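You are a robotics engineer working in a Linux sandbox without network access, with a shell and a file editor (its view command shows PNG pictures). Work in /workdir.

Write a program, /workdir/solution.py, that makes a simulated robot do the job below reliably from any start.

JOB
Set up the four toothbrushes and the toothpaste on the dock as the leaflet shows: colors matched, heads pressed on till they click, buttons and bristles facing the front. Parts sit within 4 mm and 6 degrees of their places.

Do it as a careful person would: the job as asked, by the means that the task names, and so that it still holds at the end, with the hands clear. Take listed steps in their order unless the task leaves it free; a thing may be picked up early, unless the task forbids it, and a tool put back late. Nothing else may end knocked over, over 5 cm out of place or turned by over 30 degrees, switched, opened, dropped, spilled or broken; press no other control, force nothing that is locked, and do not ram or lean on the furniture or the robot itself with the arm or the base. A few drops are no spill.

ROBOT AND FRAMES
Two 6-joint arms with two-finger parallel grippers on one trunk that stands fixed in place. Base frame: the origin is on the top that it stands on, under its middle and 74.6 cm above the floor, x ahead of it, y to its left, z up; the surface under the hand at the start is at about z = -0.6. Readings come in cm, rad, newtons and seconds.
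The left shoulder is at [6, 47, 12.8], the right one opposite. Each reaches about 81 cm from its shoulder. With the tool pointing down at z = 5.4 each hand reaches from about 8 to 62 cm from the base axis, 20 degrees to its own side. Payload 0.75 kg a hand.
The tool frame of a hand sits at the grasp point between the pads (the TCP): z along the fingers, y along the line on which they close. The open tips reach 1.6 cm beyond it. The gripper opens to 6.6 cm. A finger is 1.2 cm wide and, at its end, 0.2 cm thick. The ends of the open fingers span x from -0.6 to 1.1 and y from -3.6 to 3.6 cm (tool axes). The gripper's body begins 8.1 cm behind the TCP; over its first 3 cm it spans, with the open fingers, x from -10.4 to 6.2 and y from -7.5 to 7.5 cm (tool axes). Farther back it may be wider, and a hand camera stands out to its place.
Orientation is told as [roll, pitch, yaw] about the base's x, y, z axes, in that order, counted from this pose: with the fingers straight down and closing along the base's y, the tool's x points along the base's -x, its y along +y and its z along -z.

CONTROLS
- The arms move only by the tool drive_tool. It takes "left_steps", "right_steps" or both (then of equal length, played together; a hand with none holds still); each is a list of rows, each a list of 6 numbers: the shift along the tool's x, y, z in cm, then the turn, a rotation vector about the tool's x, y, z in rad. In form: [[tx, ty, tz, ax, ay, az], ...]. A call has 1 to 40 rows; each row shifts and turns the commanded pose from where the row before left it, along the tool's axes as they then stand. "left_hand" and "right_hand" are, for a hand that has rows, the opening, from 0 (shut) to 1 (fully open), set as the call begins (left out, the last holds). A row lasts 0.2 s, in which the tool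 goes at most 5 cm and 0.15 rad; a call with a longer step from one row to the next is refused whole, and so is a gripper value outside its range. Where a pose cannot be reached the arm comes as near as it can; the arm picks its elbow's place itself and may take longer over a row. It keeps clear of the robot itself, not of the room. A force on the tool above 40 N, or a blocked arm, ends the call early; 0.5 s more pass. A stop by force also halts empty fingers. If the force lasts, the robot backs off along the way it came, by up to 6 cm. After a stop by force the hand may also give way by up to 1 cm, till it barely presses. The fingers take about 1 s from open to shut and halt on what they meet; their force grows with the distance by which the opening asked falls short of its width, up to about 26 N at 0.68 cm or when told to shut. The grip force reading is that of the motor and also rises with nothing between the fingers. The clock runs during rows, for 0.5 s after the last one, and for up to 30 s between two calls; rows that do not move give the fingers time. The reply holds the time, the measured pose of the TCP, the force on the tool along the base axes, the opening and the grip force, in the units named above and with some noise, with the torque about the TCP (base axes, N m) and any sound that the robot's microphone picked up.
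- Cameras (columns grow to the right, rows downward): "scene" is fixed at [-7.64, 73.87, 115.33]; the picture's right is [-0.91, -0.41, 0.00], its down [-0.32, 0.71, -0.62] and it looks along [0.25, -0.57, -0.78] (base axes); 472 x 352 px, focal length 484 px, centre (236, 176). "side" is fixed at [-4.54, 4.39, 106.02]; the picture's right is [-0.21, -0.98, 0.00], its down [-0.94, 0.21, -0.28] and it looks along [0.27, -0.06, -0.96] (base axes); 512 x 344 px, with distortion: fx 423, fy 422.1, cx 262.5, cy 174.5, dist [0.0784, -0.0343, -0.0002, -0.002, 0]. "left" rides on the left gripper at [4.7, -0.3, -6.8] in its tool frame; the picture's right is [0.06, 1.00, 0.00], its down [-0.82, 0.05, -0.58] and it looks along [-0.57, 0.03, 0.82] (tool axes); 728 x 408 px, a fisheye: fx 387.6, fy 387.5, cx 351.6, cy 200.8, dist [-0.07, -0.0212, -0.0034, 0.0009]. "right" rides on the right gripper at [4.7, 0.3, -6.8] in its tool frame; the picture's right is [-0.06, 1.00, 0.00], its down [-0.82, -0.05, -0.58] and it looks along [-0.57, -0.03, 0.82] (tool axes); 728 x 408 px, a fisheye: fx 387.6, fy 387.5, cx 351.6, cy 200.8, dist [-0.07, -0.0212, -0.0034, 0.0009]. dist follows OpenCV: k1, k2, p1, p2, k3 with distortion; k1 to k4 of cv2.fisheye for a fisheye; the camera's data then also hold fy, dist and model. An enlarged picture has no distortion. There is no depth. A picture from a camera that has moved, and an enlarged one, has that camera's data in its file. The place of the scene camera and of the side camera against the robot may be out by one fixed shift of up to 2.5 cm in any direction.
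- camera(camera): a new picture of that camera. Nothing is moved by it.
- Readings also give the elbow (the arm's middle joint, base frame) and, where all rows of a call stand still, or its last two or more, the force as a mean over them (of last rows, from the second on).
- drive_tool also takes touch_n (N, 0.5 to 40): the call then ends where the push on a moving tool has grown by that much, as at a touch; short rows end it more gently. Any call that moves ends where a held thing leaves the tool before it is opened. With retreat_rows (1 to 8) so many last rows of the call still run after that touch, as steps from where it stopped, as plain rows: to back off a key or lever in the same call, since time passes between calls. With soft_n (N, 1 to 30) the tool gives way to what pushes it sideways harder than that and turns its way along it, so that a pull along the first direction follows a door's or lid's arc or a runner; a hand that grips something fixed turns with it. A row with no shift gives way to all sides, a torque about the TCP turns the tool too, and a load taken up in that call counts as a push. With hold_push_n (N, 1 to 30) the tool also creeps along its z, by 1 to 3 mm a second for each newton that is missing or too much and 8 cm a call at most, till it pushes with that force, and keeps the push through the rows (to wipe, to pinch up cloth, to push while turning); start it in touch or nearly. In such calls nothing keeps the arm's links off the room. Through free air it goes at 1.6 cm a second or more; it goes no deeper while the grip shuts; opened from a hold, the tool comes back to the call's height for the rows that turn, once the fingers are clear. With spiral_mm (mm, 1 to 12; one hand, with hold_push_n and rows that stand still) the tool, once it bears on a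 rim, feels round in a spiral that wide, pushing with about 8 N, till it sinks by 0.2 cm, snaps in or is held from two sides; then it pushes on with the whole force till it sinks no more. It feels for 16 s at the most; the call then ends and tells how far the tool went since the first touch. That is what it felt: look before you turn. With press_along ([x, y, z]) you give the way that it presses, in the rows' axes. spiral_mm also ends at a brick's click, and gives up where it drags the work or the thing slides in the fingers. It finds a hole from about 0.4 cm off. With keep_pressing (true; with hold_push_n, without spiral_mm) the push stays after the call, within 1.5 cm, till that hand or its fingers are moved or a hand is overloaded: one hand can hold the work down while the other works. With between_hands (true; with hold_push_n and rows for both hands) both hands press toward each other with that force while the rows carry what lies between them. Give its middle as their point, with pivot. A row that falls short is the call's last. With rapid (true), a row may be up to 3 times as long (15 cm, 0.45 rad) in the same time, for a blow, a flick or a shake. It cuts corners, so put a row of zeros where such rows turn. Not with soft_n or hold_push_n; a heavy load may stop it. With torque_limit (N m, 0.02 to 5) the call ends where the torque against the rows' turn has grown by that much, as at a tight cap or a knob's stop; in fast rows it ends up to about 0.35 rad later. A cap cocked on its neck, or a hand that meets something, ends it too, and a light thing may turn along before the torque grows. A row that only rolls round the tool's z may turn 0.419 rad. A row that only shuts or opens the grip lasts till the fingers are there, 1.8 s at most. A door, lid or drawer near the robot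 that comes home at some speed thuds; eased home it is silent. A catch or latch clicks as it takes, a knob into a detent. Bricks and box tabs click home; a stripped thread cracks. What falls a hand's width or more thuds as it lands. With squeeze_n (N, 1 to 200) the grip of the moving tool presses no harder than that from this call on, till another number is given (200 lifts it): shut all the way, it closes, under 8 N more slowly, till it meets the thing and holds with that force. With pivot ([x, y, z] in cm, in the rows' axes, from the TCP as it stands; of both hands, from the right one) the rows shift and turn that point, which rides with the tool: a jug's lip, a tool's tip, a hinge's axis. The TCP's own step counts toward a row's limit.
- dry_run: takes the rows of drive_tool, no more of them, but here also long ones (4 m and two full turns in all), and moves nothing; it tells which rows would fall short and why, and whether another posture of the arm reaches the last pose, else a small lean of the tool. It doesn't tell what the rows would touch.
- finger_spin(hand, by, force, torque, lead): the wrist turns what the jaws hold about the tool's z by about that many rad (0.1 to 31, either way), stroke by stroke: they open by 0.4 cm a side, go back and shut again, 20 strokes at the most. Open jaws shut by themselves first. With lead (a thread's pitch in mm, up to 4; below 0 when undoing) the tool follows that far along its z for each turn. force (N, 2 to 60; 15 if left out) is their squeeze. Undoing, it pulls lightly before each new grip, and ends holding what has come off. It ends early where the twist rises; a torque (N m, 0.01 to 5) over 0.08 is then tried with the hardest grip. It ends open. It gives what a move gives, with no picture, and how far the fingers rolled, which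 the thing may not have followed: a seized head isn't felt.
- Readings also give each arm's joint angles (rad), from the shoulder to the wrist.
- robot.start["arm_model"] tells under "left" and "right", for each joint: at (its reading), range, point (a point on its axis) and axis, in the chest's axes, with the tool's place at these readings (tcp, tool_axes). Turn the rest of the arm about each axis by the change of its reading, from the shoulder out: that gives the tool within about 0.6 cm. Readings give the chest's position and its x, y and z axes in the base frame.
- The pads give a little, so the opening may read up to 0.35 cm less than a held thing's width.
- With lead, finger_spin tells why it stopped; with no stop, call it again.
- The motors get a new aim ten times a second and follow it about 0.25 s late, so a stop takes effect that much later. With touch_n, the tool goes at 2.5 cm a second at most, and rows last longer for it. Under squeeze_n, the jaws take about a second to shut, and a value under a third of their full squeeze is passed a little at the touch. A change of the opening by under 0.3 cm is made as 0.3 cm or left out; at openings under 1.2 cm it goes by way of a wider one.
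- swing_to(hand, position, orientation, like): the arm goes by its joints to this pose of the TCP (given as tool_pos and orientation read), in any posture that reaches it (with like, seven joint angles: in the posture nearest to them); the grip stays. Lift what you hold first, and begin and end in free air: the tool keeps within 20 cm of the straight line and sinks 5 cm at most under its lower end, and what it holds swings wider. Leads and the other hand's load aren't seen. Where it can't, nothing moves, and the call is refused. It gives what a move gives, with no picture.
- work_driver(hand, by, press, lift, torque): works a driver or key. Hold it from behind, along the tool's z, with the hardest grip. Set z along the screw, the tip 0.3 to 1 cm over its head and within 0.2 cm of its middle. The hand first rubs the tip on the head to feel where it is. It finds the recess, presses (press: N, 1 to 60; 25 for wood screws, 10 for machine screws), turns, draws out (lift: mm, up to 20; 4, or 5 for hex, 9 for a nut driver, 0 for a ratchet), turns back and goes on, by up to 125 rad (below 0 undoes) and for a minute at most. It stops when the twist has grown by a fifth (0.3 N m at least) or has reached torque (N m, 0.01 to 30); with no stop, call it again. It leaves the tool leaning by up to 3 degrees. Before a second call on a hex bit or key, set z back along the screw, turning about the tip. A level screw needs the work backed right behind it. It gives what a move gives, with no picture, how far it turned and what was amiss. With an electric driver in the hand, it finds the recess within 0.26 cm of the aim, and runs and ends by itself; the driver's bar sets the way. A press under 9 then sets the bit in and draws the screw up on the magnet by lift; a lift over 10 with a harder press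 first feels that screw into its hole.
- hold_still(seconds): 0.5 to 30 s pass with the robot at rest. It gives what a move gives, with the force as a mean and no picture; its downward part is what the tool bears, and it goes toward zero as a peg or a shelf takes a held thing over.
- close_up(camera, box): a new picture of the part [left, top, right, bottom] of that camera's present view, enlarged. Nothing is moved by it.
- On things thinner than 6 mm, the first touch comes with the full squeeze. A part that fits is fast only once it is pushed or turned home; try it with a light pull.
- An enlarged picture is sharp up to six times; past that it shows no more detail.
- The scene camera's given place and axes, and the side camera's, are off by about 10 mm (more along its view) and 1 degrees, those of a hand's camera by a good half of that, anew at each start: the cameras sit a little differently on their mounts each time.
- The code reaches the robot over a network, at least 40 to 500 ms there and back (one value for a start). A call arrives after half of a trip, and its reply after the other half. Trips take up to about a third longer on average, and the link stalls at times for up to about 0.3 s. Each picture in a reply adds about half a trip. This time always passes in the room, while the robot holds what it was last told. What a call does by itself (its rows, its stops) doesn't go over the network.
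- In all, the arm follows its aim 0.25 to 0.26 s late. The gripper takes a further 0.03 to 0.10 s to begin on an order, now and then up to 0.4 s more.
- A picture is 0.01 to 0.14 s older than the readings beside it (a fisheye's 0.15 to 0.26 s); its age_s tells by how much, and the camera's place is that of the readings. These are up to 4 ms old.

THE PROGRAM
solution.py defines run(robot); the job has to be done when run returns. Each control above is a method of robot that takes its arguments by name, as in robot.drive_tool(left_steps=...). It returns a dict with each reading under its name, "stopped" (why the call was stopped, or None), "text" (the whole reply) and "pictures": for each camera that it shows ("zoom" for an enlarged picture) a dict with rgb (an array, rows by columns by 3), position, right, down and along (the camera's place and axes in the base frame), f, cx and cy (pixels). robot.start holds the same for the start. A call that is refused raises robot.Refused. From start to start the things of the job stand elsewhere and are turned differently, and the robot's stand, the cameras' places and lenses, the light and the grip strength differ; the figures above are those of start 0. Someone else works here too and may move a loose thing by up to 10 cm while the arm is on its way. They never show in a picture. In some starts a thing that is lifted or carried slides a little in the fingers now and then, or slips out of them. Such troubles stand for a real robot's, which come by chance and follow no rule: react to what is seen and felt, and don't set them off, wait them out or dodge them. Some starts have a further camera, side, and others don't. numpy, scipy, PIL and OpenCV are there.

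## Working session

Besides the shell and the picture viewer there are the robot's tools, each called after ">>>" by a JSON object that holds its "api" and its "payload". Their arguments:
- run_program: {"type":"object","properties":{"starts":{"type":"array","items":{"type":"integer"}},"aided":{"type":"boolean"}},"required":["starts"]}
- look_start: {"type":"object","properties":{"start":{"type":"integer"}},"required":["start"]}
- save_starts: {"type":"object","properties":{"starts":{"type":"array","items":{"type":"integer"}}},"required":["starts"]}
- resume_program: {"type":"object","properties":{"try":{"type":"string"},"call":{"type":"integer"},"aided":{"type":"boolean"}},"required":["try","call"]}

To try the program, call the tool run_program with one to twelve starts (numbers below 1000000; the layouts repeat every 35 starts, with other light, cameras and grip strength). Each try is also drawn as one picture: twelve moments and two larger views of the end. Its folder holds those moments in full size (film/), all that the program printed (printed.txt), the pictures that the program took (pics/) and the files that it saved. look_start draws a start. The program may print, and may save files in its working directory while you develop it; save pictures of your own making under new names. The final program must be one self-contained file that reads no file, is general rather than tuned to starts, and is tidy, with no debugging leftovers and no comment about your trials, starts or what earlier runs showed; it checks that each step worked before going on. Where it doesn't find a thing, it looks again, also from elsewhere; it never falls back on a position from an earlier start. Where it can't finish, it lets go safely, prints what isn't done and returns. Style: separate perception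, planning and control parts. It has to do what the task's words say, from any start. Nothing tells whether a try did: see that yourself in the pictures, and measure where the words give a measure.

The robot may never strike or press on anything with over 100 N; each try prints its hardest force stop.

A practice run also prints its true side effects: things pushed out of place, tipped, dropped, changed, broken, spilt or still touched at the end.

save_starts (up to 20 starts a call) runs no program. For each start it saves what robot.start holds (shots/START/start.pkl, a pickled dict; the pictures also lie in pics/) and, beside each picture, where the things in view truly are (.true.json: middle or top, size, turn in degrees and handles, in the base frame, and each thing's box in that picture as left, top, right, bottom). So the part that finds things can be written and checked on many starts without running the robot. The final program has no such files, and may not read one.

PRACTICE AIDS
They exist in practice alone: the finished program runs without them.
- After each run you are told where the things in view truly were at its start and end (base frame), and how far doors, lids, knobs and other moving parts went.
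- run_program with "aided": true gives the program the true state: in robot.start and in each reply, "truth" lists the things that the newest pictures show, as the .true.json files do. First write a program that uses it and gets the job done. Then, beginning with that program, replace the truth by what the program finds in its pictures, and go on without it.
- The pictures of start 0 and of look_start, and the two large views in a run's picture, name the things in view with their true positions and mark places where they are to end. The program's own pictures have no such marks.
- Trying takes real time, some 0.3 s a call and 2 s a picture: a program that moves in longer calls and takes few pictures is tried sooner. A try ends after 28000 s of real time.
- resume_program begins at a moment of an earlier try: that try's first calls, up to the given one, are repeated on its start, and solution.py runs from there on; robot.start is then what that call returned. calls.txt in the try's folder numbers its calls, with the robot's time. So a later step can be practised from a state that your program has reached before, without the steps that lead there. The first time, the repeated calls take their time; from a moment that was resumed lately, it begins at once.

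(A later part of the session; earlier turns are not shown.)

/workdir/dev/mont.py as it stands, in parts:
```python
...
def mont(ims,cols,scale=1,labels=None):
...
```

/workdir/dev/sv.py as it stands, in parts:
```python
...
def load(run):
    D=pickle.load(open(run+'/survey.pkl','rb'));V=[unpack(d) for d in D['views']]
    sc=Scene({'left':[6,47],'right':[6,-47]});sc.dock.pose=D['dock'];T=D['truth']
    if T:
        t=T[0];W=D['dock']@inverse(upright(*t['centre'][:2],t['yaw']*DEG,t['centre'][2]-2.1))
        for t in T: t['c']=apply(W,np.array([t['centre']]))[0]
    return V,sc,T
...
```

```bash
cd /workdir && cat dev/hooks.py dev/e_x.py dev/tr.py dev/sv.py dev/mock.py dev/mont.py dev/e_survey.py dev/t2.py dev/layouts.py
```

```text
"""development hooks: logging and saving of views"""
import sys,pickle,time,traceback,numpy as np,cv2
np.set_printoptions(precision=3,suppress=True,linewidth=200)
class Dev:
    def __init__(s,robot,G):
        s.f=open('log.txt','a');s.G=G;s.n=0;s.odd=None;s.t=0;s.truth=robot.start.get('truth');s.calls=0;s.robot=robot;s.start=robot.start;s.Refused=robot.Refused
        G['LOG']=s.log;G['SHOW']=s.show;G['DEV']=s
    def __getattr__(s,name):
        def call(**k):
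            s.calls+=1;r=getattr(s.robot,name)(**k);s.t=r.get('time_s',s.t);s.truth=r.get('truth',s.truth);s.last=r
            odd=[l for l in r['text'].split('\n') if l.strip() and not l.startswith(('time_s','left_','right_','chest ','right joints','left joints'))]
            if odd and odd!=getattr(s,'odd',None) and name!='close_up' or 'ound' in r['text'] and name=='close_up' and 'round' not in r['text']: s.log('ODD',name,odd)
            return r
        return call
    def log(s,*a):
        print('%4d %6.1f %5.0f'%(s.calls,s.t,time.process_time()),*[round(float(x),3) if isinstance(x,(float,np.floating)) else x for x in a],file=s.f,flush=True)
    def show(s,tag,view,*pairs):
        im=view.rgb[...,::-1].copy()
        for (shape,pose),col in zip(pairs,[(0,255,0),(0,0,255),(255,255,0),(0,255,255)]*9):
            if pose is None: continue
            e,_=s.G['visible_edges'](view,shape,pose,())
            for u in view.project(s.G['apply'](pose,e[:,:3])): cv2.circle(im,tuple(int(a) for a in np.round(u*8)),10,col,-1,cv2.LINE_AA,3)
        cv2.drawContours(im,cv2.findContours(view.free,cv2.RETR_LIST,cv2.CHAIN_APPROX_SIMPLE)[0],-1,(255,0,255),1)
        cv2.imwrite('v%04d_%s.jpg'%(s.calls,tag.replace(' ','_')),im)
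        pickle.dump((s.pack(view),[(a.name,b) for a,b in pairs],s.truth),open('v%04d.pkl'%s.calls,'wb'))
    def pack(s,v): return dict(rgb=cv2.imencode('.png',v.rgb)[1],free=cv2.imencode('.png',v.free)[1],f=v.f,centre=v.centre,pose=v.pose,q=getattr(v,'q',None),side=getattr(v,'side',None))
    def save(s,obj,tag=''):
        """checkpoint: pickle with shapes, robot and classes by name"""
        G=s.G;names={id(v):k for k,v in G.items() if isinstance(v,G['Shape']) or (isinstance(v,type) and v.__module__==G['Shape'].__module__)}
        class P(pickle.Pickler):
            def persistent_id(p,o):
                if o is s: return 'DEV'
                if id(o) in names: return names[id(o)]
                if isinstance(o,np.ndarray) and o.dtype==np.uint8 and o.size>1e5: return ('im',cv2.imencode('.jpg' if o.ndim==3 else '.png',o,[cv2.IMWRITE_JPEG_QUALITY,98] if o.ndim==3 else [])[1].tobytes())
        with open('cp%04d.pkl'%s.calls,'wb') as f: P(f).dump((s.calls,obj))
        s.log('CHECKPOINT',tag)
    def load(s):
        import os
        if s.start.get('time_s',1)==0: return None
        s.calls,obj=restore(open('/workdir/dev/resume.txt').read().strip(),s.G);return obj
def restore(path,G):
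    class U(pickle.Unpickler):
        def persistent_load(u,k): return G.get(k) if isinstance(k,str) else cv2.imdecode(np.frombuffer(k[1],np.uint8),-1)
    return U(open(path,'rb')).load()
def setup(robot):
    c=DEV.load()
    if c: return c
    import tr
    c=Cell(robot);c.wake();c.calibrate()
    pts=np.pad(grid(*WORK_AREA,4),((0,0),(0,1)),constant_values=2);pts=pts[np.min([norm(pts-b[:3,3]) for b in c.scene.bases.values()],0)>11]
    c.views+=c.survey(pts,10)
    sc=c.scene
    sc.leaflet.pose=next(sightings_of(c.views[-10:]+c.views[:20:5],LEAFLET,'white',sc.ground(grid(*WORK_AREA,1)),sc.screens(),2))[0].pose
    c.W=tr.fill(globals(),sc,robot.start['truth']);c.floor=0;c.views=[]
    c.arms['left'].grip(6.6)
    DEV.save(c,'setup');return c
def truth_of(c,part,pose):
    m=(pose@up(part.shape.height/2))[:3,3]
    T=[t for t in DEV.truth if t['name'].endswith(part.shape.name) or t['name'].startswith(part.shape.name+' d')]
    if not T: return None
    t=min(T,key=lambda t:norm(apply(c.W,np.array([t['centre']]))[0]-m))
    return 'truth-est',apply(c.W,np.array([t['centre']]))[0]-m,'tilt',t['tilt'],'yaw',t['yaw'],'est tilt %.1f'%(tilt_of(pose)/DEG)
def opening_of(part): return {HEAD:3.2}.get(part.shape,min(6.6,2*part.shape.radius(0)+2.4))
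def route_of(c,part):
    sp={k:c.space(a,opening_of(part),[part]+([part.support] if part.shape is RING else []),loaded=False) for k,a in c.arms.items()}
    return Route(part.shape,sp,part.goal[None])
def inhand(c,arm,part,view=None,k=1):
    pose=arm.tool@arm.load[1]
    view=view or arm.look(apply(pose,part.shape.corners))
    fit=fit_shape([view],part.shape,pose,k*k*spread(pose,arm.tool@shift(PINCH),[.2,.12,.2],[.02,.06,.02]))
    SHOW('inhand',view,(part.shape,fit.pose))
    A=arm.tool@shift(PINCH)
    LOG('inhand',fit.score,fit.shown,to_twist(inverse(A)@fit.pose@inverse(pose)@A),'sd',np.sqrt(np.diag(fit.cov))[:5],truth_of(c,part,fit.pose))
    arm.load=part.shape,inverse(arm.tool)@fit.pose
def pick(c,part,route):
    cost,side,tool=route.pick(part.pose,c.scene.ground(part.middle[None])[0,2]);arm=c.arms[side]
    LOG('PICK',part.name,side,cost,'pitch',np.arcsin(-tool[2,2])/DEG,tool[:3,3])
    arm.grip(opening_of(part))
    c.travel(arm,arm.true.angles(tool@shift(BACK_OFF)))
    view=arm.look(part.corners)
    fit=fit_shape([view],part.shape,part.pose,spread(part.pose,part.pose,[.3,.3,.1],[.005,.005,.001]),c.scene.screens([part]))
    SHOW('before',view,(part.shape,fit.pose));LOG('seen',fit.score,fit.shown,truth_of(c,part,fit.pose))
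    tool=shift((fit.pose-part.pose)[:3,3])@tool;part.pose=fit.pose
    arm.slide(tool);LOG('at',to_twist(inverse(tool)@arm.tool))
    arm.grip(0,squeeze_n=route.handling.squeeze);LOG('shut',arm.width,arm.reply[side+'_grasp_force'],to_twist(inverse(tool)@arm.tool))
    g=inverse(arm.tool)@part.pose;g[1,3]=0
    arm.load=part.shape,g;part.pose=None
    arm.slide(up(3.5)@tool);inhand(c,arm,part)
    return arm
class Put:
    def __init__(s,c,part,support=None):
        s.c,s.part,s.sc=c,part,c.scene;s.route=route_of(c,part);s.arm=pick(c,part,s.route);s.sup=part.support
        cost,_,goal=s.route.place(s.arm.side,s.arm.load[1]);s.seat=inverse(s.sup.pose)@goal;s.rise=s.route.handling.rise;LOG('place',cost)
        c.travel(s.arm,s.arm.true.angles(up(s.rise+1.5)@goal@inverse(s.arm.load[1])))
    @property
    def goal(s): return s.sup.pose@s.seat
    @property
    def pose(s): return s.arm.tool@s.arm.load[1]
    def rel(s): return to_twist(inverse(s.goal)@s.pose)
    def go(s,h,pace=.15): s.arm.slide(s.goal@up(h)@inverse(s.arm.load[1]),pace=pace);LOG('go',h,s.rel(),s.arm.reply[s.arm.side+'_force'],s.arm.width,[l for l in s.arm.reply['text'].split('\n') if 'sound' in l or 'click' in l])
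    def look(s):
        arm,sh=s.arm,s.part.shape
        view=arm.look(np.vstack([apply(s.goal,RING.corners*[1.3,1.3,-3]),apply(s.pose,sh.corners*[1.3,1.3,.7])]))
        inhand(s.c,arm,s.part,view,.5)
        fit=fit_shape([view],s.sup.shape,s.sup.pose,spread(s.sup.pose,s.goal,[.2,.2,.1],[.003,.003,.003]),s.sc.screens([s.sup])+[(sh,s.pose)]*(sh is not COVER))
        LOG('support',fit.score,fit.shown,to_twist(inverse(s.goal)@fit.pose@s.seat))
        if fit.score>.5: s.sup.pose=fit.pose
        SHOW('sup',view,(s.sup.shape,fit.pose),(sh,s.pose));LOG('rel',s.rel())
    def leave(s):
        arm,part=s.arm,s.part;goal=s.goal
        part.pose=goal;arm.load=None;arm.grip(opening_of(part));arm.slide(arm.tool@shift(BACK_OFF))
        view=arm.look(apply(goal,part.shape.corners*1.5-[0,0,1]));fit=fit_shape([view],part.shape,goal,spread(goal,goal,[.1,.1,.4],[.02,.02,.001]),s.sc.screens([part]));SHOW('after',view,(part.shape,fit.pose))
        LOG('AFTER',fit.score,to_twist(inverse(goal)@fit.pose),truth_of(s.c,part,fit.pose));part.seated=True
        if fit.score>.5: part.pose=fit.pose
        arm.grip(6.6);DEV.save(s.c,part.name)
"""scene from truth (development only)"""
import numpy as np
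def fill(G,scene,truth,W=None):
    upright,DEG,up,inverse,apply,turn,shift=[G[k] for k in 'upright DEG up inverse apply turn shift'.split()]
    d=[t for t in truth if 'dock' in t['name']][0];D=upright(*d['centre'][:2],d['yaw']*DEG,d['centre'][2]-2.1)
    if W is None: W=scene.dock.pose@inverse(D) if scene.dock.pose is not None else up(-D[2,3])
    scene.dock.pose=W@D
    for name,step in (('toothbrush handle',0),('marker ring',1),('head cover',3),('toothpaste dispenser',4),('brush head',2)):
        for th,t in zip(scene.steps[step],[t for t in truth if t['name']==name]):
            th.pose=W@shift(t['centre'])@turn(2,t['yaw']*DEG)@turn(0,t['tilt']*DEG)@up(-th.shape.height/2)
    R=np.array([r.pose[:3,3] for r in scene.steps[1] if r.pose is not None])
    if len(R)==4: scene.tray.pose=upright(*R.mean(0)[:2],np.arctan2(*(R[3]-R[0])[1::-1]))
    return W
import sys; sys.path.insert(0,'/workdir/dev')
import lib,pickle,time,glob
from lib import *
from mont import mont
np.set_printoptions(precision=2,suppress=True,linewidth=180)
def unpack(d):
    v=View.__new__(View);v.rgb=cv2.imdecode(d['rgb'],-1);v.free=cv2.imdecode(d['free'],-1);v.f=d['f'];v.centre=d['centre'];v.size=np.array(v.rgb.shape[1::-1]);v.place(d['pose']);v.q=d.get('q');v.side=d.get('side');return v
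def load(run):
    D=pickle.load(open(run+'/survey.pkl','rb'));V=[unpack(d) for d in D['views']]
    sc=Scene({'left':[6,47],'right':[6,-47]});sc.dock.pose=D['dock'];T=D['truth']
    if T:
        t=T[0];W=D['dock']@inverse(upright(*t['centre'][:2],t['yaw']*DEG,t['centre'][2]-2.1))
        for t in T: t['c']=apply(W,np.array([t['centre']]))[0]
    return V,sc,T
def draw(v,shape,pose,im=None,col=(0,255,0),screens=()):
    im=v.rgb[...,::-1].copy() if im is None else im
    s,_=visible_edges(v,shape,pose,screens)
    for u in v.project(apply(pose,s[:,:3])): cv2.circle(im,tuple(int(a) for a in np.round(u*8)),6,col,-1,cv2.LINE_AA,3)
    return im
def stack(ims):
    w=max(i.shape[1] for i in ims);return np.vstack([np.pad(i,((0,3),(0,w-i.shape[1]),(0,0))) for i in ims])
import sys; sys.path.insert(0,'/workdir/dev')
import lib,pickle,time
from lib import *
np.set_printoptions(precision=2,suppress=True,linewidth=180)
class R:
    def __init__(s,no): s.start=pickle.load(open(f'/workdir/shots/{no}/start.pkl','rb'))
if __name__=='__main__':
    c=Cell(R(0))
    for arm in c.arms.values():
      for d in ((36,42),(26,38)):
        t=time.time();q=vantages(arm.true,np.array([31,4,0])+RANDOM.normal(0,1,(900,3)),d,(40,88));r=c.space(arm).room(q);print(in_range(q).sum(),(r>2).sum(),time.time()-t)
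        q=q[r>2]
        for i in range(4): t=time.time();p=c.space(arm).path(q[i],q[i+1]);print('  ',len(p),time.time()-t,q[i])
import cv2,numpy as np,sys
def mont(ims,cols,scale=1,labels=None):
    ims=[cv2.resize(i,None,fx=scale,fy=scale,interpolation=cv2.INTER_CUBIC if scale>1 else cv2.INTER_AREA) for i in ims]
    h=max(i.shape[0] for i in ims);w=max(i.shape[1] for i in ims)
    rows=(len(ims)+cols-1)//cols
    o=np.zeros((rows*h,cols*w,3),np.uint8)
    for k,i in enumerate(ims):
        if i.ndim==2: i=cv2.cvtColor(i,cv2.COLOR_GRAY2BGR)
        i=i.copy()
        if labels: cv2.putText(i,str(labels[k]),(3,15),0,0.5,(0,255,255),1)
        o[k//cols*h:k//cols*h+i.shape[0],k%cols*w:k%cols*w+i.shape[1]]=i
    return o
if __name__=='__main__':
    out,cols,scale=sys.argv[1],int(sys.argv[2]),float(sys.argv[3])
    fs=sys.argv[4:]
    cv2.imwrite(out,mont([cv2.imread(f) for f in fs],cols,scale,['/'.join(f.replace('/pics','').split('/')[-2:]) for f in fs]))
def experiment(robot):
    import pickle
    c=Cell(robot);c.wake();c.calibrate()
    pts=np.pad(grid(*WORK_AREA,4),((0,0),(0,1)),constant_values=2);pts=pts[np.min([norm(pts-b[:3,3]) for b in c.scene.bases.values()],0)>11]
    c.views+=c.survey(pts,18);LOG('surveyed')
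    pickle.dump(dict(views=[DEV.pack(v) for v in c.views],nominal={k:(a.nominal.base[:3,3],a.nominal.mount) for k,a in c.arms.items()},dock=c.scene.dock.pose,truth=robot.start.get('truth')),open('survey.pkl','wb'))
from mock import *
import layouts,tr
for s in range(35):
    T=layouts.things(s)
    if not T: continue
    c=Cell(R(s));tr.fill(vars(lib),c.scene,T);c.floor=0;o='%2d'%s;t0=time.time()
    for step in c.scene.steps:
        o+=' |'
        for p in step:
            if p.pose is not None:
                sp={k:c.space(a,min(6.6,2*p.shape.radius(3)+2.6),[p]+([p.support] if p.shape in(RING,) else [])) for k,a in c.arms.items()}
                r=Route(p.shape,sp,p.goal[None]);cost,side,tool=r.pick(p.pose,c.scene.ground(p.middle[None])[0,2])
                o+=' %s%.1f'%(side[0],cost) if cost<99 else ' --%s'%('G' if r.from_hand.min()>99 else '-')
            p.pose=p.goal
    print(o,'%.0fs'%(time.time()-t0))
import json,glob,pickle,sys
def things(s):
    T={}
    for f in glob.glob(f'/workdir/shots/{s}/pics/*.true.json'):
        for t in json.load(open(f))['things']:
            T[(t['name'],tuple(t['centre']))]=t
    return sorted(T.values(),key=lambda t:t['name'])
if __name__=='__main__':
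  for s in range(35):
    T=things(s)
    if not T: continue
    st=pickle.load(open(f'/workdir/shots/{s}/start.pkl','rb'))
    print('==',s,list(st['pictures'])[-1],'sh',st['arm_model']['left']['point'][1],st['chest position'])
    for n in sorted(set(t['name'] for t in T)):
        if n in('marker ring',): continue
        print('  ',n.split()[-1],' '.join('(%.0f,%.0f%s y%d%s)'%(t['centre'][0],t['centre'][1],',%.1f'%t['centre'][2] if n in('brush head','charging dock') else '',t['yaw'],' T%d'%t['tilt'] if t['tilt'] else '') for t in T if t['name']==n))
```

```bash
cd /workdir && python3 dev/layouts.py | head -230
```

```text
== 0 side sh [6.0, 47.0, 0.0] [-0.01, -0.01, 12.79]
   head (22,-25,0.7 y-77 T97) (24,-36,4.0 y-90)
   dock (32,2,1.5 y-102)
   cover (43,-22 y163) (30,-46 y-96) (7,-31 y-145) (18,-6 y34)
   handle (17,21 y-98) (25,27 y-61) (39,41 y-101) (25,34 y-94)
   dispenser (36,28 y-177)
== 1 side sh [6.0, 47.0, 0.0] [0.0, -0.01, 12.83]
   head (30,-18,0.7 y-32 T86) (32,-37,4.1 y-82)
   dock (34,4,1.6 y-82)
   cover (20,-7 y3) (55,-39 y-155) (53,-21 y103) (47,-44 y5)
   handle (22,34 y-112) (30,23 y-77) (33,39 y-78) (40,31 y-98)
   dispenser (38,39 y86)
== 2 side sh [6.0, 47.0, 0.0] [-0.01, -0.0, 12.8]
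   head (27,-26,4.2 y-90) (25,-35,1.1 y-12 T94)
   dock (33,7,1.7 y-49)
   cover (16,-33 y-74) (36,-46 y147) (14,-20 y-153) (41,-16 y154)
   handle (19,26 y-56) (14,22 y-119) (21,32 y-120) (39,26 y-52)
   dispenser (47,30 y23)
== 4 side sh [6.0, 47.0, 0.0] [-0.0, 0.01, 12.82]
   head (24,-25,4.2 y-96) (30,-45,0.3 y134 T94)
   dock (29,1,1.7 y67)
   cover (16,-38 y-94) (48,-42 y71) (4,-16 y-83) (36,-51 y105)
   handle (19,31 y-104) (15,18 y-80) (25,28 y-126) (31,30 y-60)
   dispenser (51,25 y-87)
== 5 side sh [6.0, 47.0, 0.0] [-0.01, -0.0, 12.78]
   head (24,-23,1.3 y152 T94) (22,-42,0.9 y-110 T100)
   dock (30,6,1.8 y13)
   cover (40,-44 y-122 T90) (16,-30 y-129) (37,-13 y-125) (48,-32 y-95)
   handle (24,34 y-76) (23,21 y-66) (51,28 y-129) (47,19 y-120)
   dispenser (30,23 y-7)
== 6 side sh [6.0, 47.0, 0.0] [0.01, -0.01, 12.8]
   head (33,-38,1.4 y170 T94) (41,-60,0.6 y-1 T94)
   dock (30,-10,1.9 y-67)
   cover (7,-30 y-158) (53,-23 y-170) (24,-56 y75) (54,-45 y-174)
   handle (11,9 y-70) (16,3 y-69) (16,13 y-96) (25,19 y-118)
   dispenser (44,-3 y-55)
== 7 side sh [6.0, 47.0, 0.0] [0.01, -0.0, 12.79]
   head (34,-30,1.4 y-154 T94) (20,-43,0.6 y140 T94)
   dock (39,1,2.0 y-108)
   cover (18,-8 y-17) (59,-25 y167) (32,-38 y138) (25,-14 y145)
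   handle (34,21 y-120) (21,24 y-100) (29,34 y-110) (25,15 y-77)
   dispenser (26,-1 y-88)
== 8 side sh [6.0, 47.0, 0.0] [0.02, 0.01, 12.78]
   head (28,-18,4.3 y-80) (21,-32,0.4 y46 T94)
   dock (19,11,1.8 y109)
   cover (10,-0 y1) (40,-24 y-173) (21,-26 y-158) (33,1 y-145)
   handle (0,30 y-100) (2,19 y-40) (15,32 y-66) (7,32 y-67)
   dispenser (5,14 y-86)
== 9 side sh [6.0, 47.0, 0.0] [-0.0, -0.01, 12.79]
   head (19,-20,0.5 y-125 T98) (21,-33,3.9 y-91)
   dock (30,7,1.4 y-88)
   cover (2,-32 y-40) (43,-19 y-144) (11,-34 y-124) (48,-36 y149)
   handle (18,33 y-115) (18,28 y-92) (25,45 y-76) (20,22 y-112)
   dispenser (40,6 y-62)
== 10 side sh [6.0, 47.0, 0.0] [-0.01, -0.0, 12.8]
   head (29,-19,0.8 y67 T94) (25,-45,0.0 y-16 T94)
   dock (38,7,1.3 y-92)
   cover (24,6 y-21) (54,-28 y23) (46,-10 y145) (8,0 y152)
   handle (26,34 y-116) (29,22 y-63) (52,41 y-117) (32,33 y-122)
   dispenser (13,14 y-3)
== 11 side sh [6.0, 47.0, 0.0] [0.01, 0.0, 12.82]
   head (27,-19,3.6 y-96) (28,-40,-0.2 y-111 T94)
   dock (29,9,1.1 y81)
   cover (8,-15 y37) (42,9 y115) (38,-39 y-67) (44,1 y139)
   handle (44,29 y-111) (21,31 y-127) (46,40 y-85) (46,21 y-81)
   dispenser (51,30 y-103)
== 12 side sh [6.0, 47.0, 0.0] [-0.01, 0.01, 12.8]
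   head (17,-21,0.7 y-12 T94) (13,-33,3.7 y-103)
   dock (24,4,1.2 y-47)
   cover (5,-21 y141) (47,-29 y-44) (34,-26 y98) (22,-12 y130)
   handle (34,23 y-140) (29,32 y-78) (44,27 y-75) (42,18 y-91)
   dispenser (31,40 y-95)
== 13 side sh [6.0, 47.0, 0.0] [0.0, 0.0, 12.8]
   head (38,-24,4.5 y-84) (39,-38,0.7 y-114 T94)
   dock (21,4,2.0 y-42)
   cover (4,-28 y123) (11,-20 y-162) (22,-41 y32) (6,-16 y119)
   handle (13,28 y-115) (19,27 y-65) (32,40 y-50) (26,24 y-92)
   dispenser (4,34 y-89)
== 14 side sh [6.0, 47.0, 0.0] [-0.01, -0.02, 12.8]
   head (28,-31,4.0 y-85) (28,-48,0.1 y78 T95)
   dock (32,-1,1.5 y-82)
   cover (40,-34 y-81) (41,-38 y16) (43,3 y-128) (50,-36 y-48)
   handle (22,32 y-61) (27,20 y-86) (33,36 y-74) (20,25 y-124)
   dispenser (50,25 y129)
== 15 side sh [6.0, 47.0, 0.0] [-0.01, 0.0, 12.79]
   head (28,-19,3.8 y-79) (31,-30,3.8 y-79)
   dock (25,7,1.3 y28)
   cover (15,-18 y-3) (11,-24 y-78) (48,-24 y69) (37,-37 y135)
   handle (7,34 y-100) (12,26 y-49) (20,48 y-111) (31,29 y-45)
   dispenser (23,25 y42)
== 16 side sh [6.0, 47.0, 0.0] [0.01, -0.01, 12.8]
   head (30,-20,0.9 y-142 T94) (30,-39,0.5 y-57 T100)
   dock (33,9,1.4 y178)
   cover (40,-7 y-175) (9,-15 y27) (59,-18 y-135) (18,-14 y-88)
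   handle (25,36 y-59) (21,18 y-92) (40,37 y-92) (31,26 y-113)
   dispenser (23,24 y-11)
== 17 side sh [6.0, 47.0, 0.0] [-0.01, 0.01, 12.79]
   head (24,-16,0.7 y86 T100) (21,-36,4.1 y-100)
   dock (33,3,1.6 y-97)
   cover (7,-11 y-54) (14,-38 y-110) (42,-27 y83) (45,-10 y-135)
   handle (23,29 y-103) (15,26 y-79) (43,40 y-123) (43,30 y-136)
   dispenser (44,21 y-115)
== 18 side sh [6.0, 47.0, 0.0] [0.0, 0.0, 12.81]
   head (28,-22,1.2 y160 T94) (26,-35,0.9 y-122 T100)
   dock (30,18,1.8 y2)
   cover (40,3 y129) (35,0 y-175) (23,1 y145) (47,-11 y130)
   handle (15,29 y-96) (21,29 y-81) (46,46 y-123) (45,30 y-85)
   dispenser (18,42 y94)
== 19 side sh [6.0, 47.0, 0.0] [-0.01, -0.01, 12.78]
   head (29,-30,0.9 y179 T95) (30,-43,4.0 y-91)
   dock (39,-4,1.5 y-90)
   cover (28,-52 y-155) (17,-35 y-45) (17,-10 y162) (44,-50 y77)
   handle (29,28 y-91) (22,12 y-127) (30,34 y-52) (32,20 y-61)
   dispenser (52,28 y137)
== 20 side sh [6.0, 47.0, 0.0] [-0.01, 0.01, 12.79]
   head (16,-13,1.4 y151 T94) (16,-27,4.4 y-92)
   dock (36,11,1.9 y-94)
   cover (48,4 y-151) (44,-10 y-103) (40,-19 y-16) (21,-35 y-3)
   handle (30,40 y-126) (20,22 y-130) (46,28 y-97) (35,33 y-130)
   dispenser (44,46 y54)
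== 21 side sh [6.0, 47.0, 0.0] [-0.0, 0.0, 12.8]
   head (22,-23,4.1 y-91) (23,-38,0.8 y156 T86)
   dock (24,2,1.6 y-127)
   cover (40,-20 y-64) (40,-27 y-106) (22,-51 y-90) (40,-47 y167)
   handle (18,28 y-111) (21,22 y-107) (31,34 y-99) (34,28 y-57)
   dispenser (41,18 y-106)
== 22 side sh [6.0, 47.0, 0.0] [0.02, -0.01, 12.81]
   head (28,-28,4.4 y-91) (25,-50,0.6 y-78 T94)
   dock (33,-1,1.9 y-90)
   cover (44,-14 y145) (15,-2 y-22) (49,-33 y72) (15,-21 y132)
   handle (24,30 y-103) (18,11 y-81) (36,36 y-100) (24,20 y-114)
   dispenser (21,-3 y14)
== 23 side sh [6.0, 47.0, 0.0] [0.01, -0.01, 12.8]
   head (30,-27,3.8 y-105) (29,-36,0.7 y51 T94)
   dock (37,3,1.3 y96)
   cover (14,-9 y-179) (18,-15 y-37) (48,-14 y-104) (52,-20 y61)
   handle (33,24 y-56) (22,23 y-118) (26,32 y-76) (35,34 y-102)
   dispenser (46,18 y-3)
== 24 side sh [6.0, 47.0, 0.0] [0.01, 0.01, 12.8]
   head (26,-20,4.0 y-97) (23,-31,0.7 y117 T90)
   dock (37,6,1.5 y-94)
   cover (53,-20 y32) (45,-30 y-87) (12,-16 y-144) (47,-6 y-68)
   handle (34,42 y-130) (19,25 y-118) (31,34 y-84) (40,26 y-70)
   dispenser (48,34 y166)
== 26 side sh [6.0, 47.0, 0.0] [-0.01, -0.0, 12.8]
   head (25,-22,3.8 y-90) (26,-31,0.7 y-132 T94)
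   dock (29,13,1.3 y90)
   cover (50,-1 y-116) (15,11 y89) (11,-14 y77) (49,-23 y51)
   handle (23,42 y-62) (20,27 y-130) (45,34 y-118) (50,30 y-65)
   dispenser (46,9 y13)
== 27 side sh [6.0, 47.0, 0.0] [-0.01, 0.0, 12.79]
   head (30,-25,0.9 y-137 T94) (34,-40,4.0 y-75)
   dock (29,-2,1.5 y103)
   cover (60,-20 y-33) (14,-5 y4) (40,2 y151) (46,-50 y-108)
   handle (19,26 y-92) (9,20 y-56) (20,32 y-80) (26,28 y-55)
   dispenser (37,24 y17)
== 28 side sh [6.0, 47.0, 0.0] [0.01, 0.02, 12.8]
   head (21,-25,1.1 y-175 T94) (20,-35,4.2 y-101)
   dock (34,1,1.7 y-101)
   cover (28,13 y-14) (40,-14 y-11) (12,-10 y-156) (40,-23 y-117)
   handle (24,27 y-129) (33,23 y-113) (54,33 y-123) (46,15 y-78)
   dispenser (17,21 y-163)
== 29 side sh [6.0, 47.0, 0.0] [-0.01, 0.01, 12.8]
   head (28,-23,1.2 y-179 T98) (34,-38,4.5 y-77)
   dock (21,4,2.0 y-19)
   cover (40,-46 y-159) (20,-13 y12) (17,-40 y79) (27,-11 y-3)
   handle (19,33 y-69) (22,21 y-74) (36,37 y-47) (32,33 y-72)
   dispenser (40,29 y-156)
== 30 side sh [6.0, 47.0, 0.0] [0.0, -0.01, 12.79]
   head (22,-26,1.4 y108 T94) (19,-42,1.0 y-61 T100)
   dock (34,3,1.9 y-96)
   cover (41,-12 y-1) (19,0 y48) (42,-24 y21) (43,-35 y-35)
   handle (24,30 y-90) (29,24 y-100) (53,32 y-73) (36,28 y-132)
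   dispenser (22,16 y41)
== 31 side sh [6.0, 47.0, 0.0] [-0.02, -0.01, 12.8]
   head (28,-13,1.0 y113 T90) (35,-29,4.2 y-64)
   dock (34,16,1.7 y-78)
   cover (49,-5 y-126) (44,8 y-82) (26,1 y55) (50,2 y-88)
   handle (18,27 y-81) (25,36 y-104) (31,47 y-108) (41,28 y-88)
   dispenser (10,14 y-117)
== 32 side sh [6.0, 47.0, 0.0] [0.01, -0.0, 12.8]
   head (26,-22,3.9 y-93) (25,-33,3.9 y-93)
   dock (32,12,1.4 y-140)
   cover (17,-17 y24) (46,-26 y-146) (49,-9 y21) (6,-33 y-86)
   handle (27,41 y-61) (33,31 y-118) (45,42 y-82) (53,31 y-59)
   dispenser (24,33 y-57)
== 33 side sh [6.0, 47.0, 0.0] [0.0, 0.01, 12.78]
   head (25,-20,0.2 y171 T100) (22,-38,0.5 y-129 T95)
   dock (35,4,1.1 y-95)
   cover (44,-11 y100) (20,-4 y165) (10,-8 y9) (50,-35 y-17)
   handle (18,28 y-67) (22,18 y-82) (31,36 y-122) (28,25 y-127)
   dispenser (52,28 y-157)
== 34 side sh [6.0, 47.0, 0.0] [0.0, -0.02, 12.8]
   head (31,-28,3.8 y-86) (33,-42,0.4 y-27 T100)
   dock (30,8,1.3 y96)
   cover (42,15 y-112) (41,-8 y101) (54,-26 y-37) (10,-27 y150)
   handle (12,32 y-84) (15,27 y-56) (22,31 y-91) (28,29 y-115)
   dispenser (49,26 y115)
```

```bash
cd /workdir && cat dev/e_h.py dev/g_fing.py; ls runs view | head -80; df -h . | tail -1
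```

```text
def setup(robot):
    c=DEV.load()
    if c: return c
    import tr
    c=Cell(robot);c.wake();c.calibrate()
    pts=np.pad(grid(*WORK_AREA,4),((0,0),(0,1)),constant_values=2);pts=pts[np.min([norm(pts-b[:3,3]) for b in c.scene.bases.values()],0)>11]
    c.views+=c.survey(pts,10)
    sc=c.scene
    sc.leaflet.pose=next(sightings_of(c.views[-10:]+c.views[:20:5],LEAFLET,'white',sc.ground(grid(*WORK_AREA,1)),sc.screens(),2))[0].pose
    c.W=tr.fill(globals(),sc,robot.start['truth']);c.floor=0;c.views=[]
    c.arms['left'].grip(6.6)
    DEV.save(c,'setup');return c
def truth_of(c,part,pose):
    m=(pose@up(part.shape.height/2))[:3,3]
    T=[t for t in DEV.truth if t['name'].endswith(part.shape.name) or t['name'].startswith(part.shape.name+' d')]
    if not T: return None
    t=min(T,key=lambda t:norm(apply(c.W,np.array([t['centre']]))[0]-m))
    return 'truth-est',apply(c.W,np.array([t['centre']]))[0]-m,'tilt',t['tilt'],'yaw',t['yaw'],'est tilt %.1f'%(tilt_of(pose)/DEG)
def opening_of(part): return {HEAD:3.2}.get(part.shape,min(6.6,2*part.shape.radius(0)+2.4))
def route_of(c,part):
    sp={k:c.space(a,opening_of(part),[part]+([part.support] if part.shape is RING else []),loaded=False) for k,a in c.arms.items()}
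    return Route(part.shape,sp,part.goal[None])
def inhand(c,arm,part,view=None,k=1):
    pose=arm.tool@arm.load[1]
    view=view or arm.look(apply(pose,part.shape.corners))
    fit=fit_shape([view],part.shape,pose,k*k*spread(pose,arm.tool@shift(PINCH),[.2,.12,.2],[.02,.06,.02]))
    SHOW('inhand',view,(part.shape,fit.pose))
    A=arm.tool@shift(PINCH)
    LOG('inhand',fit.score,fit.shown,to_twist(inverse(A)@fit.pose@inverse(pose)@A),'sd',np.sqrt(np.diag(fit.cov))[:5],truth_of(c,part,fit.pose))
    arm.load=part.shape,inverse(arm.tool)@fit.pose
def pick(c,part,route):
    cost,side,tool=route.pick(part.pose,c.scene.ground(part.middle[None])[0,2]);arm=c.arms[side]
    LOG('PICK',part.name,side,cost,'pitch',np.arcsin(-tool[2,2])/DEG,tool[:3,3])
    arm.grip(opening_of(part))
    c.travel(arm,arm.true.angles(tool@shift(BACK_OFF)))
    view=arm.look(part.corners)
    fit=fit_shape([view],part.shape,part.pose,spread(part.pose,part.pose,[.3,.3,.1],[.005,.005,.001]),c.scene.screens([part]))
    SHOW('before',view,(part.shape,fit.pose));LOG('seen',fit.score,fit.shown,truth_of(c,part,fit.pose))
    tool=shift((fit.pose-part.pose)[:3,3])@tool;part.pose=fit.pose
    arm.slide(tool);LOG('at',to_twist(inverse(tool)@arm.tool))
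    arm.grip(0,squeeze_n=route.handling.squeeze);LOG('shut',arm.width,arm.reply[side+'_grasp_force'],to_twist(inverse(tool)@arm.tool))
    g=inverse(arm.tool)@part.pose;g[1,3]=0
    arm.load=part.shape,g;part.pose=None
    arm.slide(up(3.5)@tool);inhand(c,arm,part)
    return arm
class Put:
    def __init__(s,c,part,support=None):
        s.c,s.part,s.sc=c,part,c.scene;s.route=route_of(c,part);s.arm=pick(c,part,s.route);s.sup=part.support
        cost,_,goal=s.route.place(s.arm.side,s.arm.load[1]);s.seat=inverse(s.sup.pose)@goal;s.rise=s.route.handling.rise;LOG('place',cost)
        c.travel(s.arm,s.arm.true.angles(up(s.rise+1.5)@goal@inverse(s.arm.load[1])))
    @property
    def goal(s): return s.sup.pose@s.seat
    @property
    def pose(s): return s.arm.tool@s.arm.load[1]
    def rel(s): return to_twist(inverse(s.goal)@s.pose)
    def go(s,h,pace=.15): s.arm.slide(s.goal@up(h)@inverse(s.arm.load[1]),pace=pace);LOG('go',h,s.rel(),s.arm.reply[s.arm.side+'_force'],s.arm.width,[l for l in s.arm.reply['text'].split('\n') if 'sound' in l or 'click' in l])
    def look(s):
        arm,sh=s.arm,s.part.shape
        view=arm.look(np.vstack([apply(s.goal,RING.corners*[1.3,1.3,-3]),apply(s.pose,sh.corners*[1.3,1.3,.7])]))
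        inhand(s.c,arm,s.part,view,.5)
        fit=fit_shape([view],s.sup.shape,s.sup.pose,spread(s.sup.pose,s.goal,[.2,.2,.1],[.003,.003,.003]),s.sc.screens([s.sup])+[(sh,s.pose)]*(sh is not COVER))
        LOG('support',fit.score,fit.shown,to_twist(inverse(s.goal)@fit.pose@s.seat))
        if fit.score>.5: s.sup.pose=fit.pose
        SHOW('sup',view,(s.sup.shape,fit.pose),(sh,s.pose));LOG('rel',s.rel())
    def leave(s):
        arm,part=s.arm,s.part;goal=s.goal
        part.pose=goal;arm.load=None;arm.grip(opening_of(part));arm.slide(arm.tool@shift(BACK_OFF))
        view=arm.look(apply(goal,part.shape.corners*1.5-[0,0,1]));fit=fit_shape([view],part.shape,goal,spread(goal,goal,[.1,.1,.4],[.02,.02,.001]),s.sc.screens([part]));SHOW('after',view,(part.shape,fit.pose))
        LOG('AFTER',fit.score,to_twist(inverse(goal)@fit.pose),truth_of(s.c,part,fit.pose));part.seated=True
        if fit.score>.5: part.pose=fit.pose
        arm.grip(6.6);DEV.save(s.c,part.name)
def experiment(robot):
    import pickle
    c=setup(robot);sc=c.scene;arm=c.arms['right'];c.floor=10;out=[]
    for tag,pose,pts,n,d in [('head',sc.steps[2][0].pose,HEAD.corners*1.2-[0,0,.7],20,(14,22)),('ring',sc.steps[1][1].pose,RING.corners*1.6,10,(15,22)),('top',sc.steps[0][0].pose,RING.corners*[1.5,1.5,13]+[0,0,6.5],14,(12,20)),
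                           ('cover',sc.steps[3][0].pose,COVER.corners*1.2-[0,0,.7],10,(14,22)),('tray',sc.tray.pose,TRAY.corners,8,(22,28))]:
        P=apply(pose,pts);dirs=np.zeros((1,3))
        for i in range(n):
            q=vantages(arm.true,np.tile(P.mean(0),(2500,1)),d,(10,75));q=q[c.space(arm).room(q)>1.2]
            u=unit(arm.true.camera(q)[:,:3,3]-P.mean(0));k=np.argmax(norm(u[:,None]-dirs).min(1)-.03*norm(q-arm.q));dirs=np.vstack([dirs,u[k]])
            c.travel(arm,q[k]);out.append((tag,pose,DEV.pack(arm.look(P))))
    pickle.dump((out,c.W,sc.dock.pose),open('multi.pkl','wb'))
from geo import *
# finger edges in tool frame, camera fixed by calibration
def make(p,w):
    s=Shape('f')
    for sg in (1,-1):
        y=w/2+p['y']
        A=np.array([p['xf'],sg*(y+p['t']),p['z']]);B=np.array([p['xf'],sg*y,p['z']]);C=np.array([p['xb'],sg*(y+p['yb']),p['zb']])
        s.line([A+3*np.array([.275,sg*p['so'],-1]),A],.15).line([A,B,C],.05).line([C,C+3*np.array([-p['sb'],sg*p['si'],-1])],.15)
    return s
P=dict(y=0,t=.2,z=1.6,zb=1.6,yb=0,xf=.8,xb=-.2,so=.48,sb=.44,si=.1)
V=[]
for no in (0,5,10,23):
    v,_=loadviews('006',no);V+=v[::4]
v,_=loadviews('007',0);own=[a for a in v if a.tag.startswith('own')];V+=own[:2]*8
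for v in V: v.place(v.mount)
names=list(P);x=np.array(list(P.values()))
for sig in (12,10,8,6,5,4,3,3):
    A=[];b=[]
    for v in V:
        e=make(dict(zip(names,x)),v.width).marks;ok=v.shows(e[:,:3])
        px,n,J=edge_motion(v,np.eye(4),e[ok]);off,st=v.edges_across(px,n,int(3*sig+3))
        w=st**8*np.exp(-.5*(off/sig)**2);k=w.argmax(1);r=off[np.arange(len(k)),k];w=np.sqrt(w.max(1))
        G=np.stack([((make(dict(zip(names,x+1e-5*d)),v.width).marks[ok,:3]-e[ok,:3])/1e-5*J[:,:3]).sum(1) for d in np.eye(len(x))],1)
        A.append(G*w[:,None]);b.append(r*w)
    A=np.vstack(A);b=np.concatenate(b);x+=np.linalg.solve(A.T@A+np.eye(len(x))*1e3,A.T@b)
    print(b.std(),dict(zip(names,np.round(x,3).tolist())))
P=dict(zip(names,x))
for v in V[:62:4]:
    f=fit_shape([v],make(P,v.width),np.eye(4),spread(np.eye(4),np.eye(4),.2,.002));print(round(f.score,2),to_twist(f.pose))
cv2.imwrite('/workdir/view/a.png',mont([draw(v,make(P,v.width),np.eye(4)) for v in (V[0],V[20],own[0],own[2])],2,.7))
runs:
003_start5
004_start5
006_start0
006_start10
006_start23
006_start5
007_start0
007_start10
007_start5
008_start10
008_start23
009_start0
010_start0
011_start13
011_start19
011_start28
011_start5
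011_start6
011_start7
011_start8
012_start0
012_start15
012_start21
013_start15
014_start15
015_start15
016_start15
017_start15
018_start15
019_start12
019_start20
019_start28
019_start31
019_start5
019_start6
019_start7
019_start8

view:
a.png
b.png
c.png
/dev/vda        252G  3.4G   78G   5% /
```

View /workdir/start0/pics/000_scene.png

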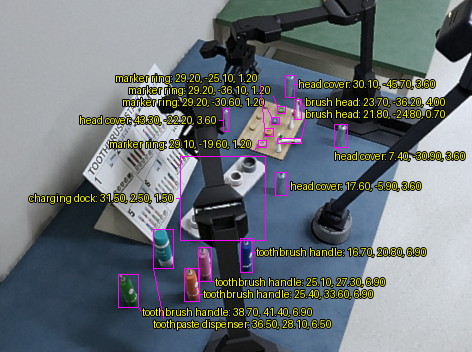

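```bash
cd /workdir/dev && cat > t.py <<'E'
from sv import *
import sys
V,sc,T=load('/workdir/runs/019_start'+sys.argv[1])
R=[(i,v) for i,v in enumerate(V) if i>=20 and v.side=='right']
cv2.imwrite('/workdir/view/a.png',mont([v.rgb[...,::-1] for i,v in R],4,.55,[i for i,v in R]));print([(v.f,v.size) for i,v in R][:1])
E
python3 t.py 5
```

```text
[(510.1, array([728, 728]))]
```

View /workdir/view/a.png

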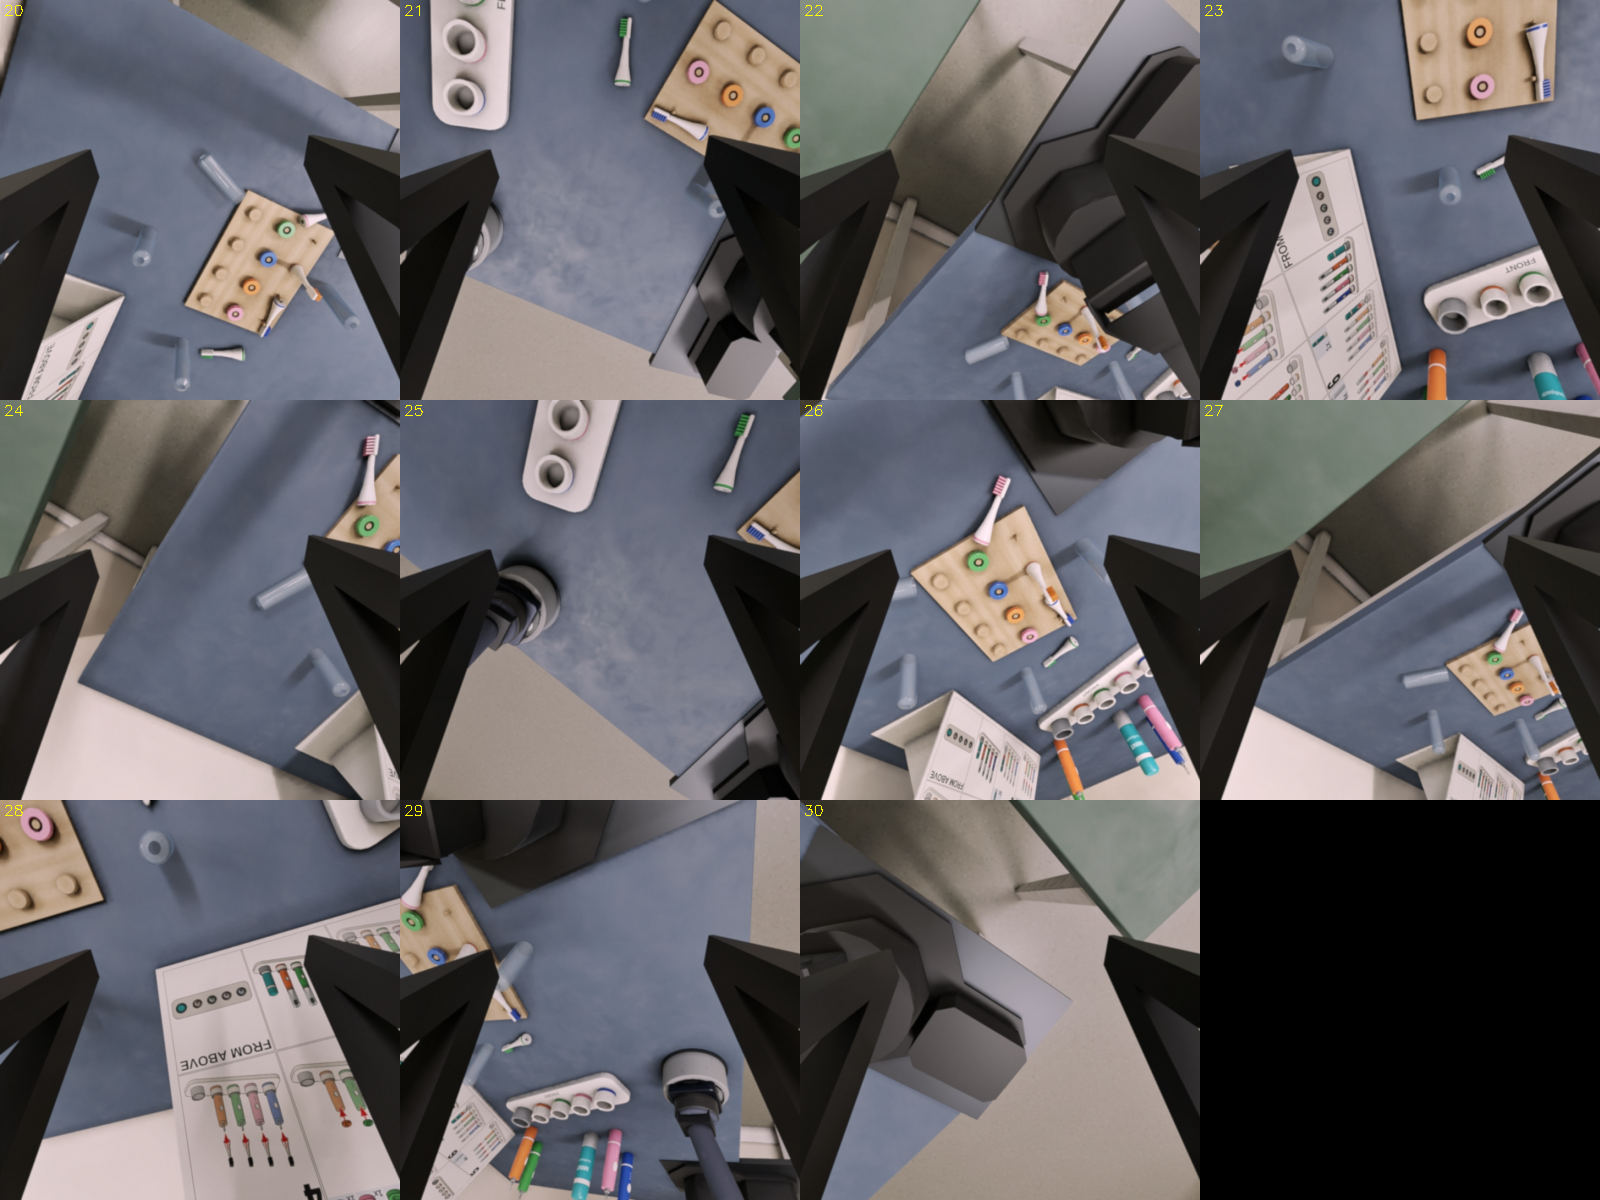

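```bash
cd /workdir/dev && cat c5.py; python3 - <<'E'
import pickle
st=pickle.load(open('/workdir/shots/0/start.pkl','rb'))
print(st['arm_model']['right']['range'],st['arm_model']['left']['range'])
E
cat ../runs/019_start28/log.txt | head -20; tail -12 ../runs/019_start31/log.txt; tail -5 ../runs/019_start5/log.txt
```

```text
from sv import *
R=pickle.load(open('c4.pkl','rb'))
def torque(K,q):
    e,w,t=K.links(q[...,None,:]+np.vstack([np.eye(6),np.zeros(6)])*1e-4);E=.088*(e[...,2,3]-t[...,2,0])+.083*w[...,2,3]+.034*t[...,2,3];return (E[...,:6]-E[...,6:])/1e-4
def test(name,base=(.6,.6,.6,.01,.01,.01),flex=1e-9,f0=np.zeros(6),zc=1e-9,offs=(.015,.05),mt=(.6,.008),show=False):
    out=[];FL=[];cs=[]
    for run,D in R.items():
        one=np.r_[np.repeat(offs,3),base,np.repeat(mt,3)];S=np.r_[one,one,np.ones(6)*flex,1e3,1e3,1e2,zc];x0=np.zeros(len(S));x0[42:45]=*D['dock'][:2,3],yaw_of(D['dock'])
        def prep(L): return [[np.array(c) for c in zip(*[l[1:] for l in L if l[0]==s])] for s in SIDES]
        C=prep(D['cal']);E=prep(D['ev'])
        for i,s in enumerate(SIDES):
            C[i][2]=np.linalg.inv(np.linalg.cholesky(.15*C[i][2]+SIGHTING_NOISE))
            for X in (C,E): X[i].append(torque(Kinematics(*D['nom'][s]),X[i][0]))
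        def cam(x,i,q,tq): return inverse(upright(*x[42:]))@Kinematics(*D['nom'][SIDES[i]],x[18*i:18*i+18]).camera(q-(f0+x[36:42])*tq)
        def res(x): return np.concatenate([x/S]+[(c[2]@to_twist(inverse(cam(x,i,c[0],c[3])@c[1]))[...,None]).ravel() for i,c in enumerate(C)])
        r=least_squares(lambda u:res(x0+u*np.minimum(S,1)),x0*0,loss='soft_l1',f_scale=3);x=x0+r.x*np.minimum(S,1);FL.append(np.r_[x[36:42]*1e3,x[45]-D['z']]);cs.append(r.cost)
        for i,e in enumerate(E):
            c=cam(x,i,e[0],e[3]);ray=np.einsum('nij,nj->ni',c[:,:3,:3],e[1]);d=c[:,:3,3]+ray-e[2];u=unit(ray)
            out.append((np.median(norm(d-u*(d*u).sum(1)[:,None])),np.median(d[:,2])))
    out=np.array(out);print(name,'cost %.0f'%np.mean(cs),'lat %.3f'%out[:,0].mean(),out[:,0],'z',out[:,1])
    if show: print(np.array(FL))
tight=(.01,.01,.01,2e-4,2e-4,2e-4)
test('now');test('tight',base=tight,zc=.6,show=1);test('tight+flex',base=tight,zc=.6,flex=np.array([1e-9,.003,.003,.01,.01,.01]),show=1)
[[-3.05433, 3.05433], [-1.81514, 1.22173], [0.0, 0.0], [0.03491, 3.10669], [-3.05433, 3.05433], [-1.8326, 2.19911], [-3.05433, 3.05433]] [[-3.05433, 3.05433], [-1.81514, 1.22173], [0.0, 0.0], [0.03491, 3.10669], [-3.05433, 3.05433], [-1.8326, 2.19911], [-3.05433, 3.05433]]
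   9   17.9     1 cal left 150 0.772 0.751
  11   23.7     2 cal left 44 0.887 1.0
  13   27.9     2 cal left 95 0.755 0.628
  15   34.1     3 cal left 109 0.374 0.849
  17   37.1     3 cal left 113 0.198 0.58
  19   39.9     4 cal left 115 0.311 0.807
  21   42.9     4 cal left 93 0.187 0.964
  23   45.4     4 cal left 110 0.221 0.991
  25   48.2     5 cal left 112 0.138 0.965
  27   51.0     5 cal left 103 0.15 1.0
  29   54.0     6 cal left 100 0.308 0.786
  31   56.6     6 cal left 98 0.29 0.8
  33   59.6     7 cal left 95 0.183 0.584
  35   62.1     7 cal left 102 0.147 0.908
  37   65.3     8 cal left 107 0.299 0.801
  39   67.7     8 cal left 83 0.417 0.651
  41   70.8     8 cal left 82 0.176 0.718
  43   73.3     9 cal left 109 0.235 1.0
  45   76.1     9 cal left 108 0.13 0.713
  47   78.5    10 cal left 104 0.114 0.613
  File "solution.py", line 1251, in experiment
    c=Cell(robot);c.wake();c.calibrate()
                           ~~~~~~~~~~~^^
  File "solution.py", line 1207, in calibrate
    self.travel(arm, q[np.argmax(worth)])
                       ~~~~~~~~~^^^^^^^
    return _wrapfunc(a, 'argmax', axis=axis, out=out, **kwds)
    return bound(*args, **kwds)
ValueError: attempt to get argmax of an empty sequence

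  48  108.6     7 cal right 74 0.8 1.0
  48  108.6     7 state [ 0.001 -0.    -0.01  -0.006  0.019 -0.044  0.165 -0.396 -0.283 -0.002  0.008  0.     0.235  0.079  0.353 -0.004 -0.006 -0.006  0.009  0.002 -0.005 -0.091  0.029  0.04  -0.165  0.396 -0.352 -0.003
  0.004  0.004 -0.173 -0.058  0.662  0.005  0.004  0.004 29.603  5.139  0.215] [0.01  0.002 0.001 0.001 0.001 0.008 0.551 0.443 0.072 0.002 0.001 0.009 0.049 0.033 0.045 0.001 0.005 0.007 0.01  0.004 0.002 0.001 0.002 0.008 0.551 0.443 0.116 0.003 0.002 0.009 0.049 0.042 0.071
 0.001 0.005 0.007 0.436 0.475 0.008]
  88  216.8     8 surveyed
```

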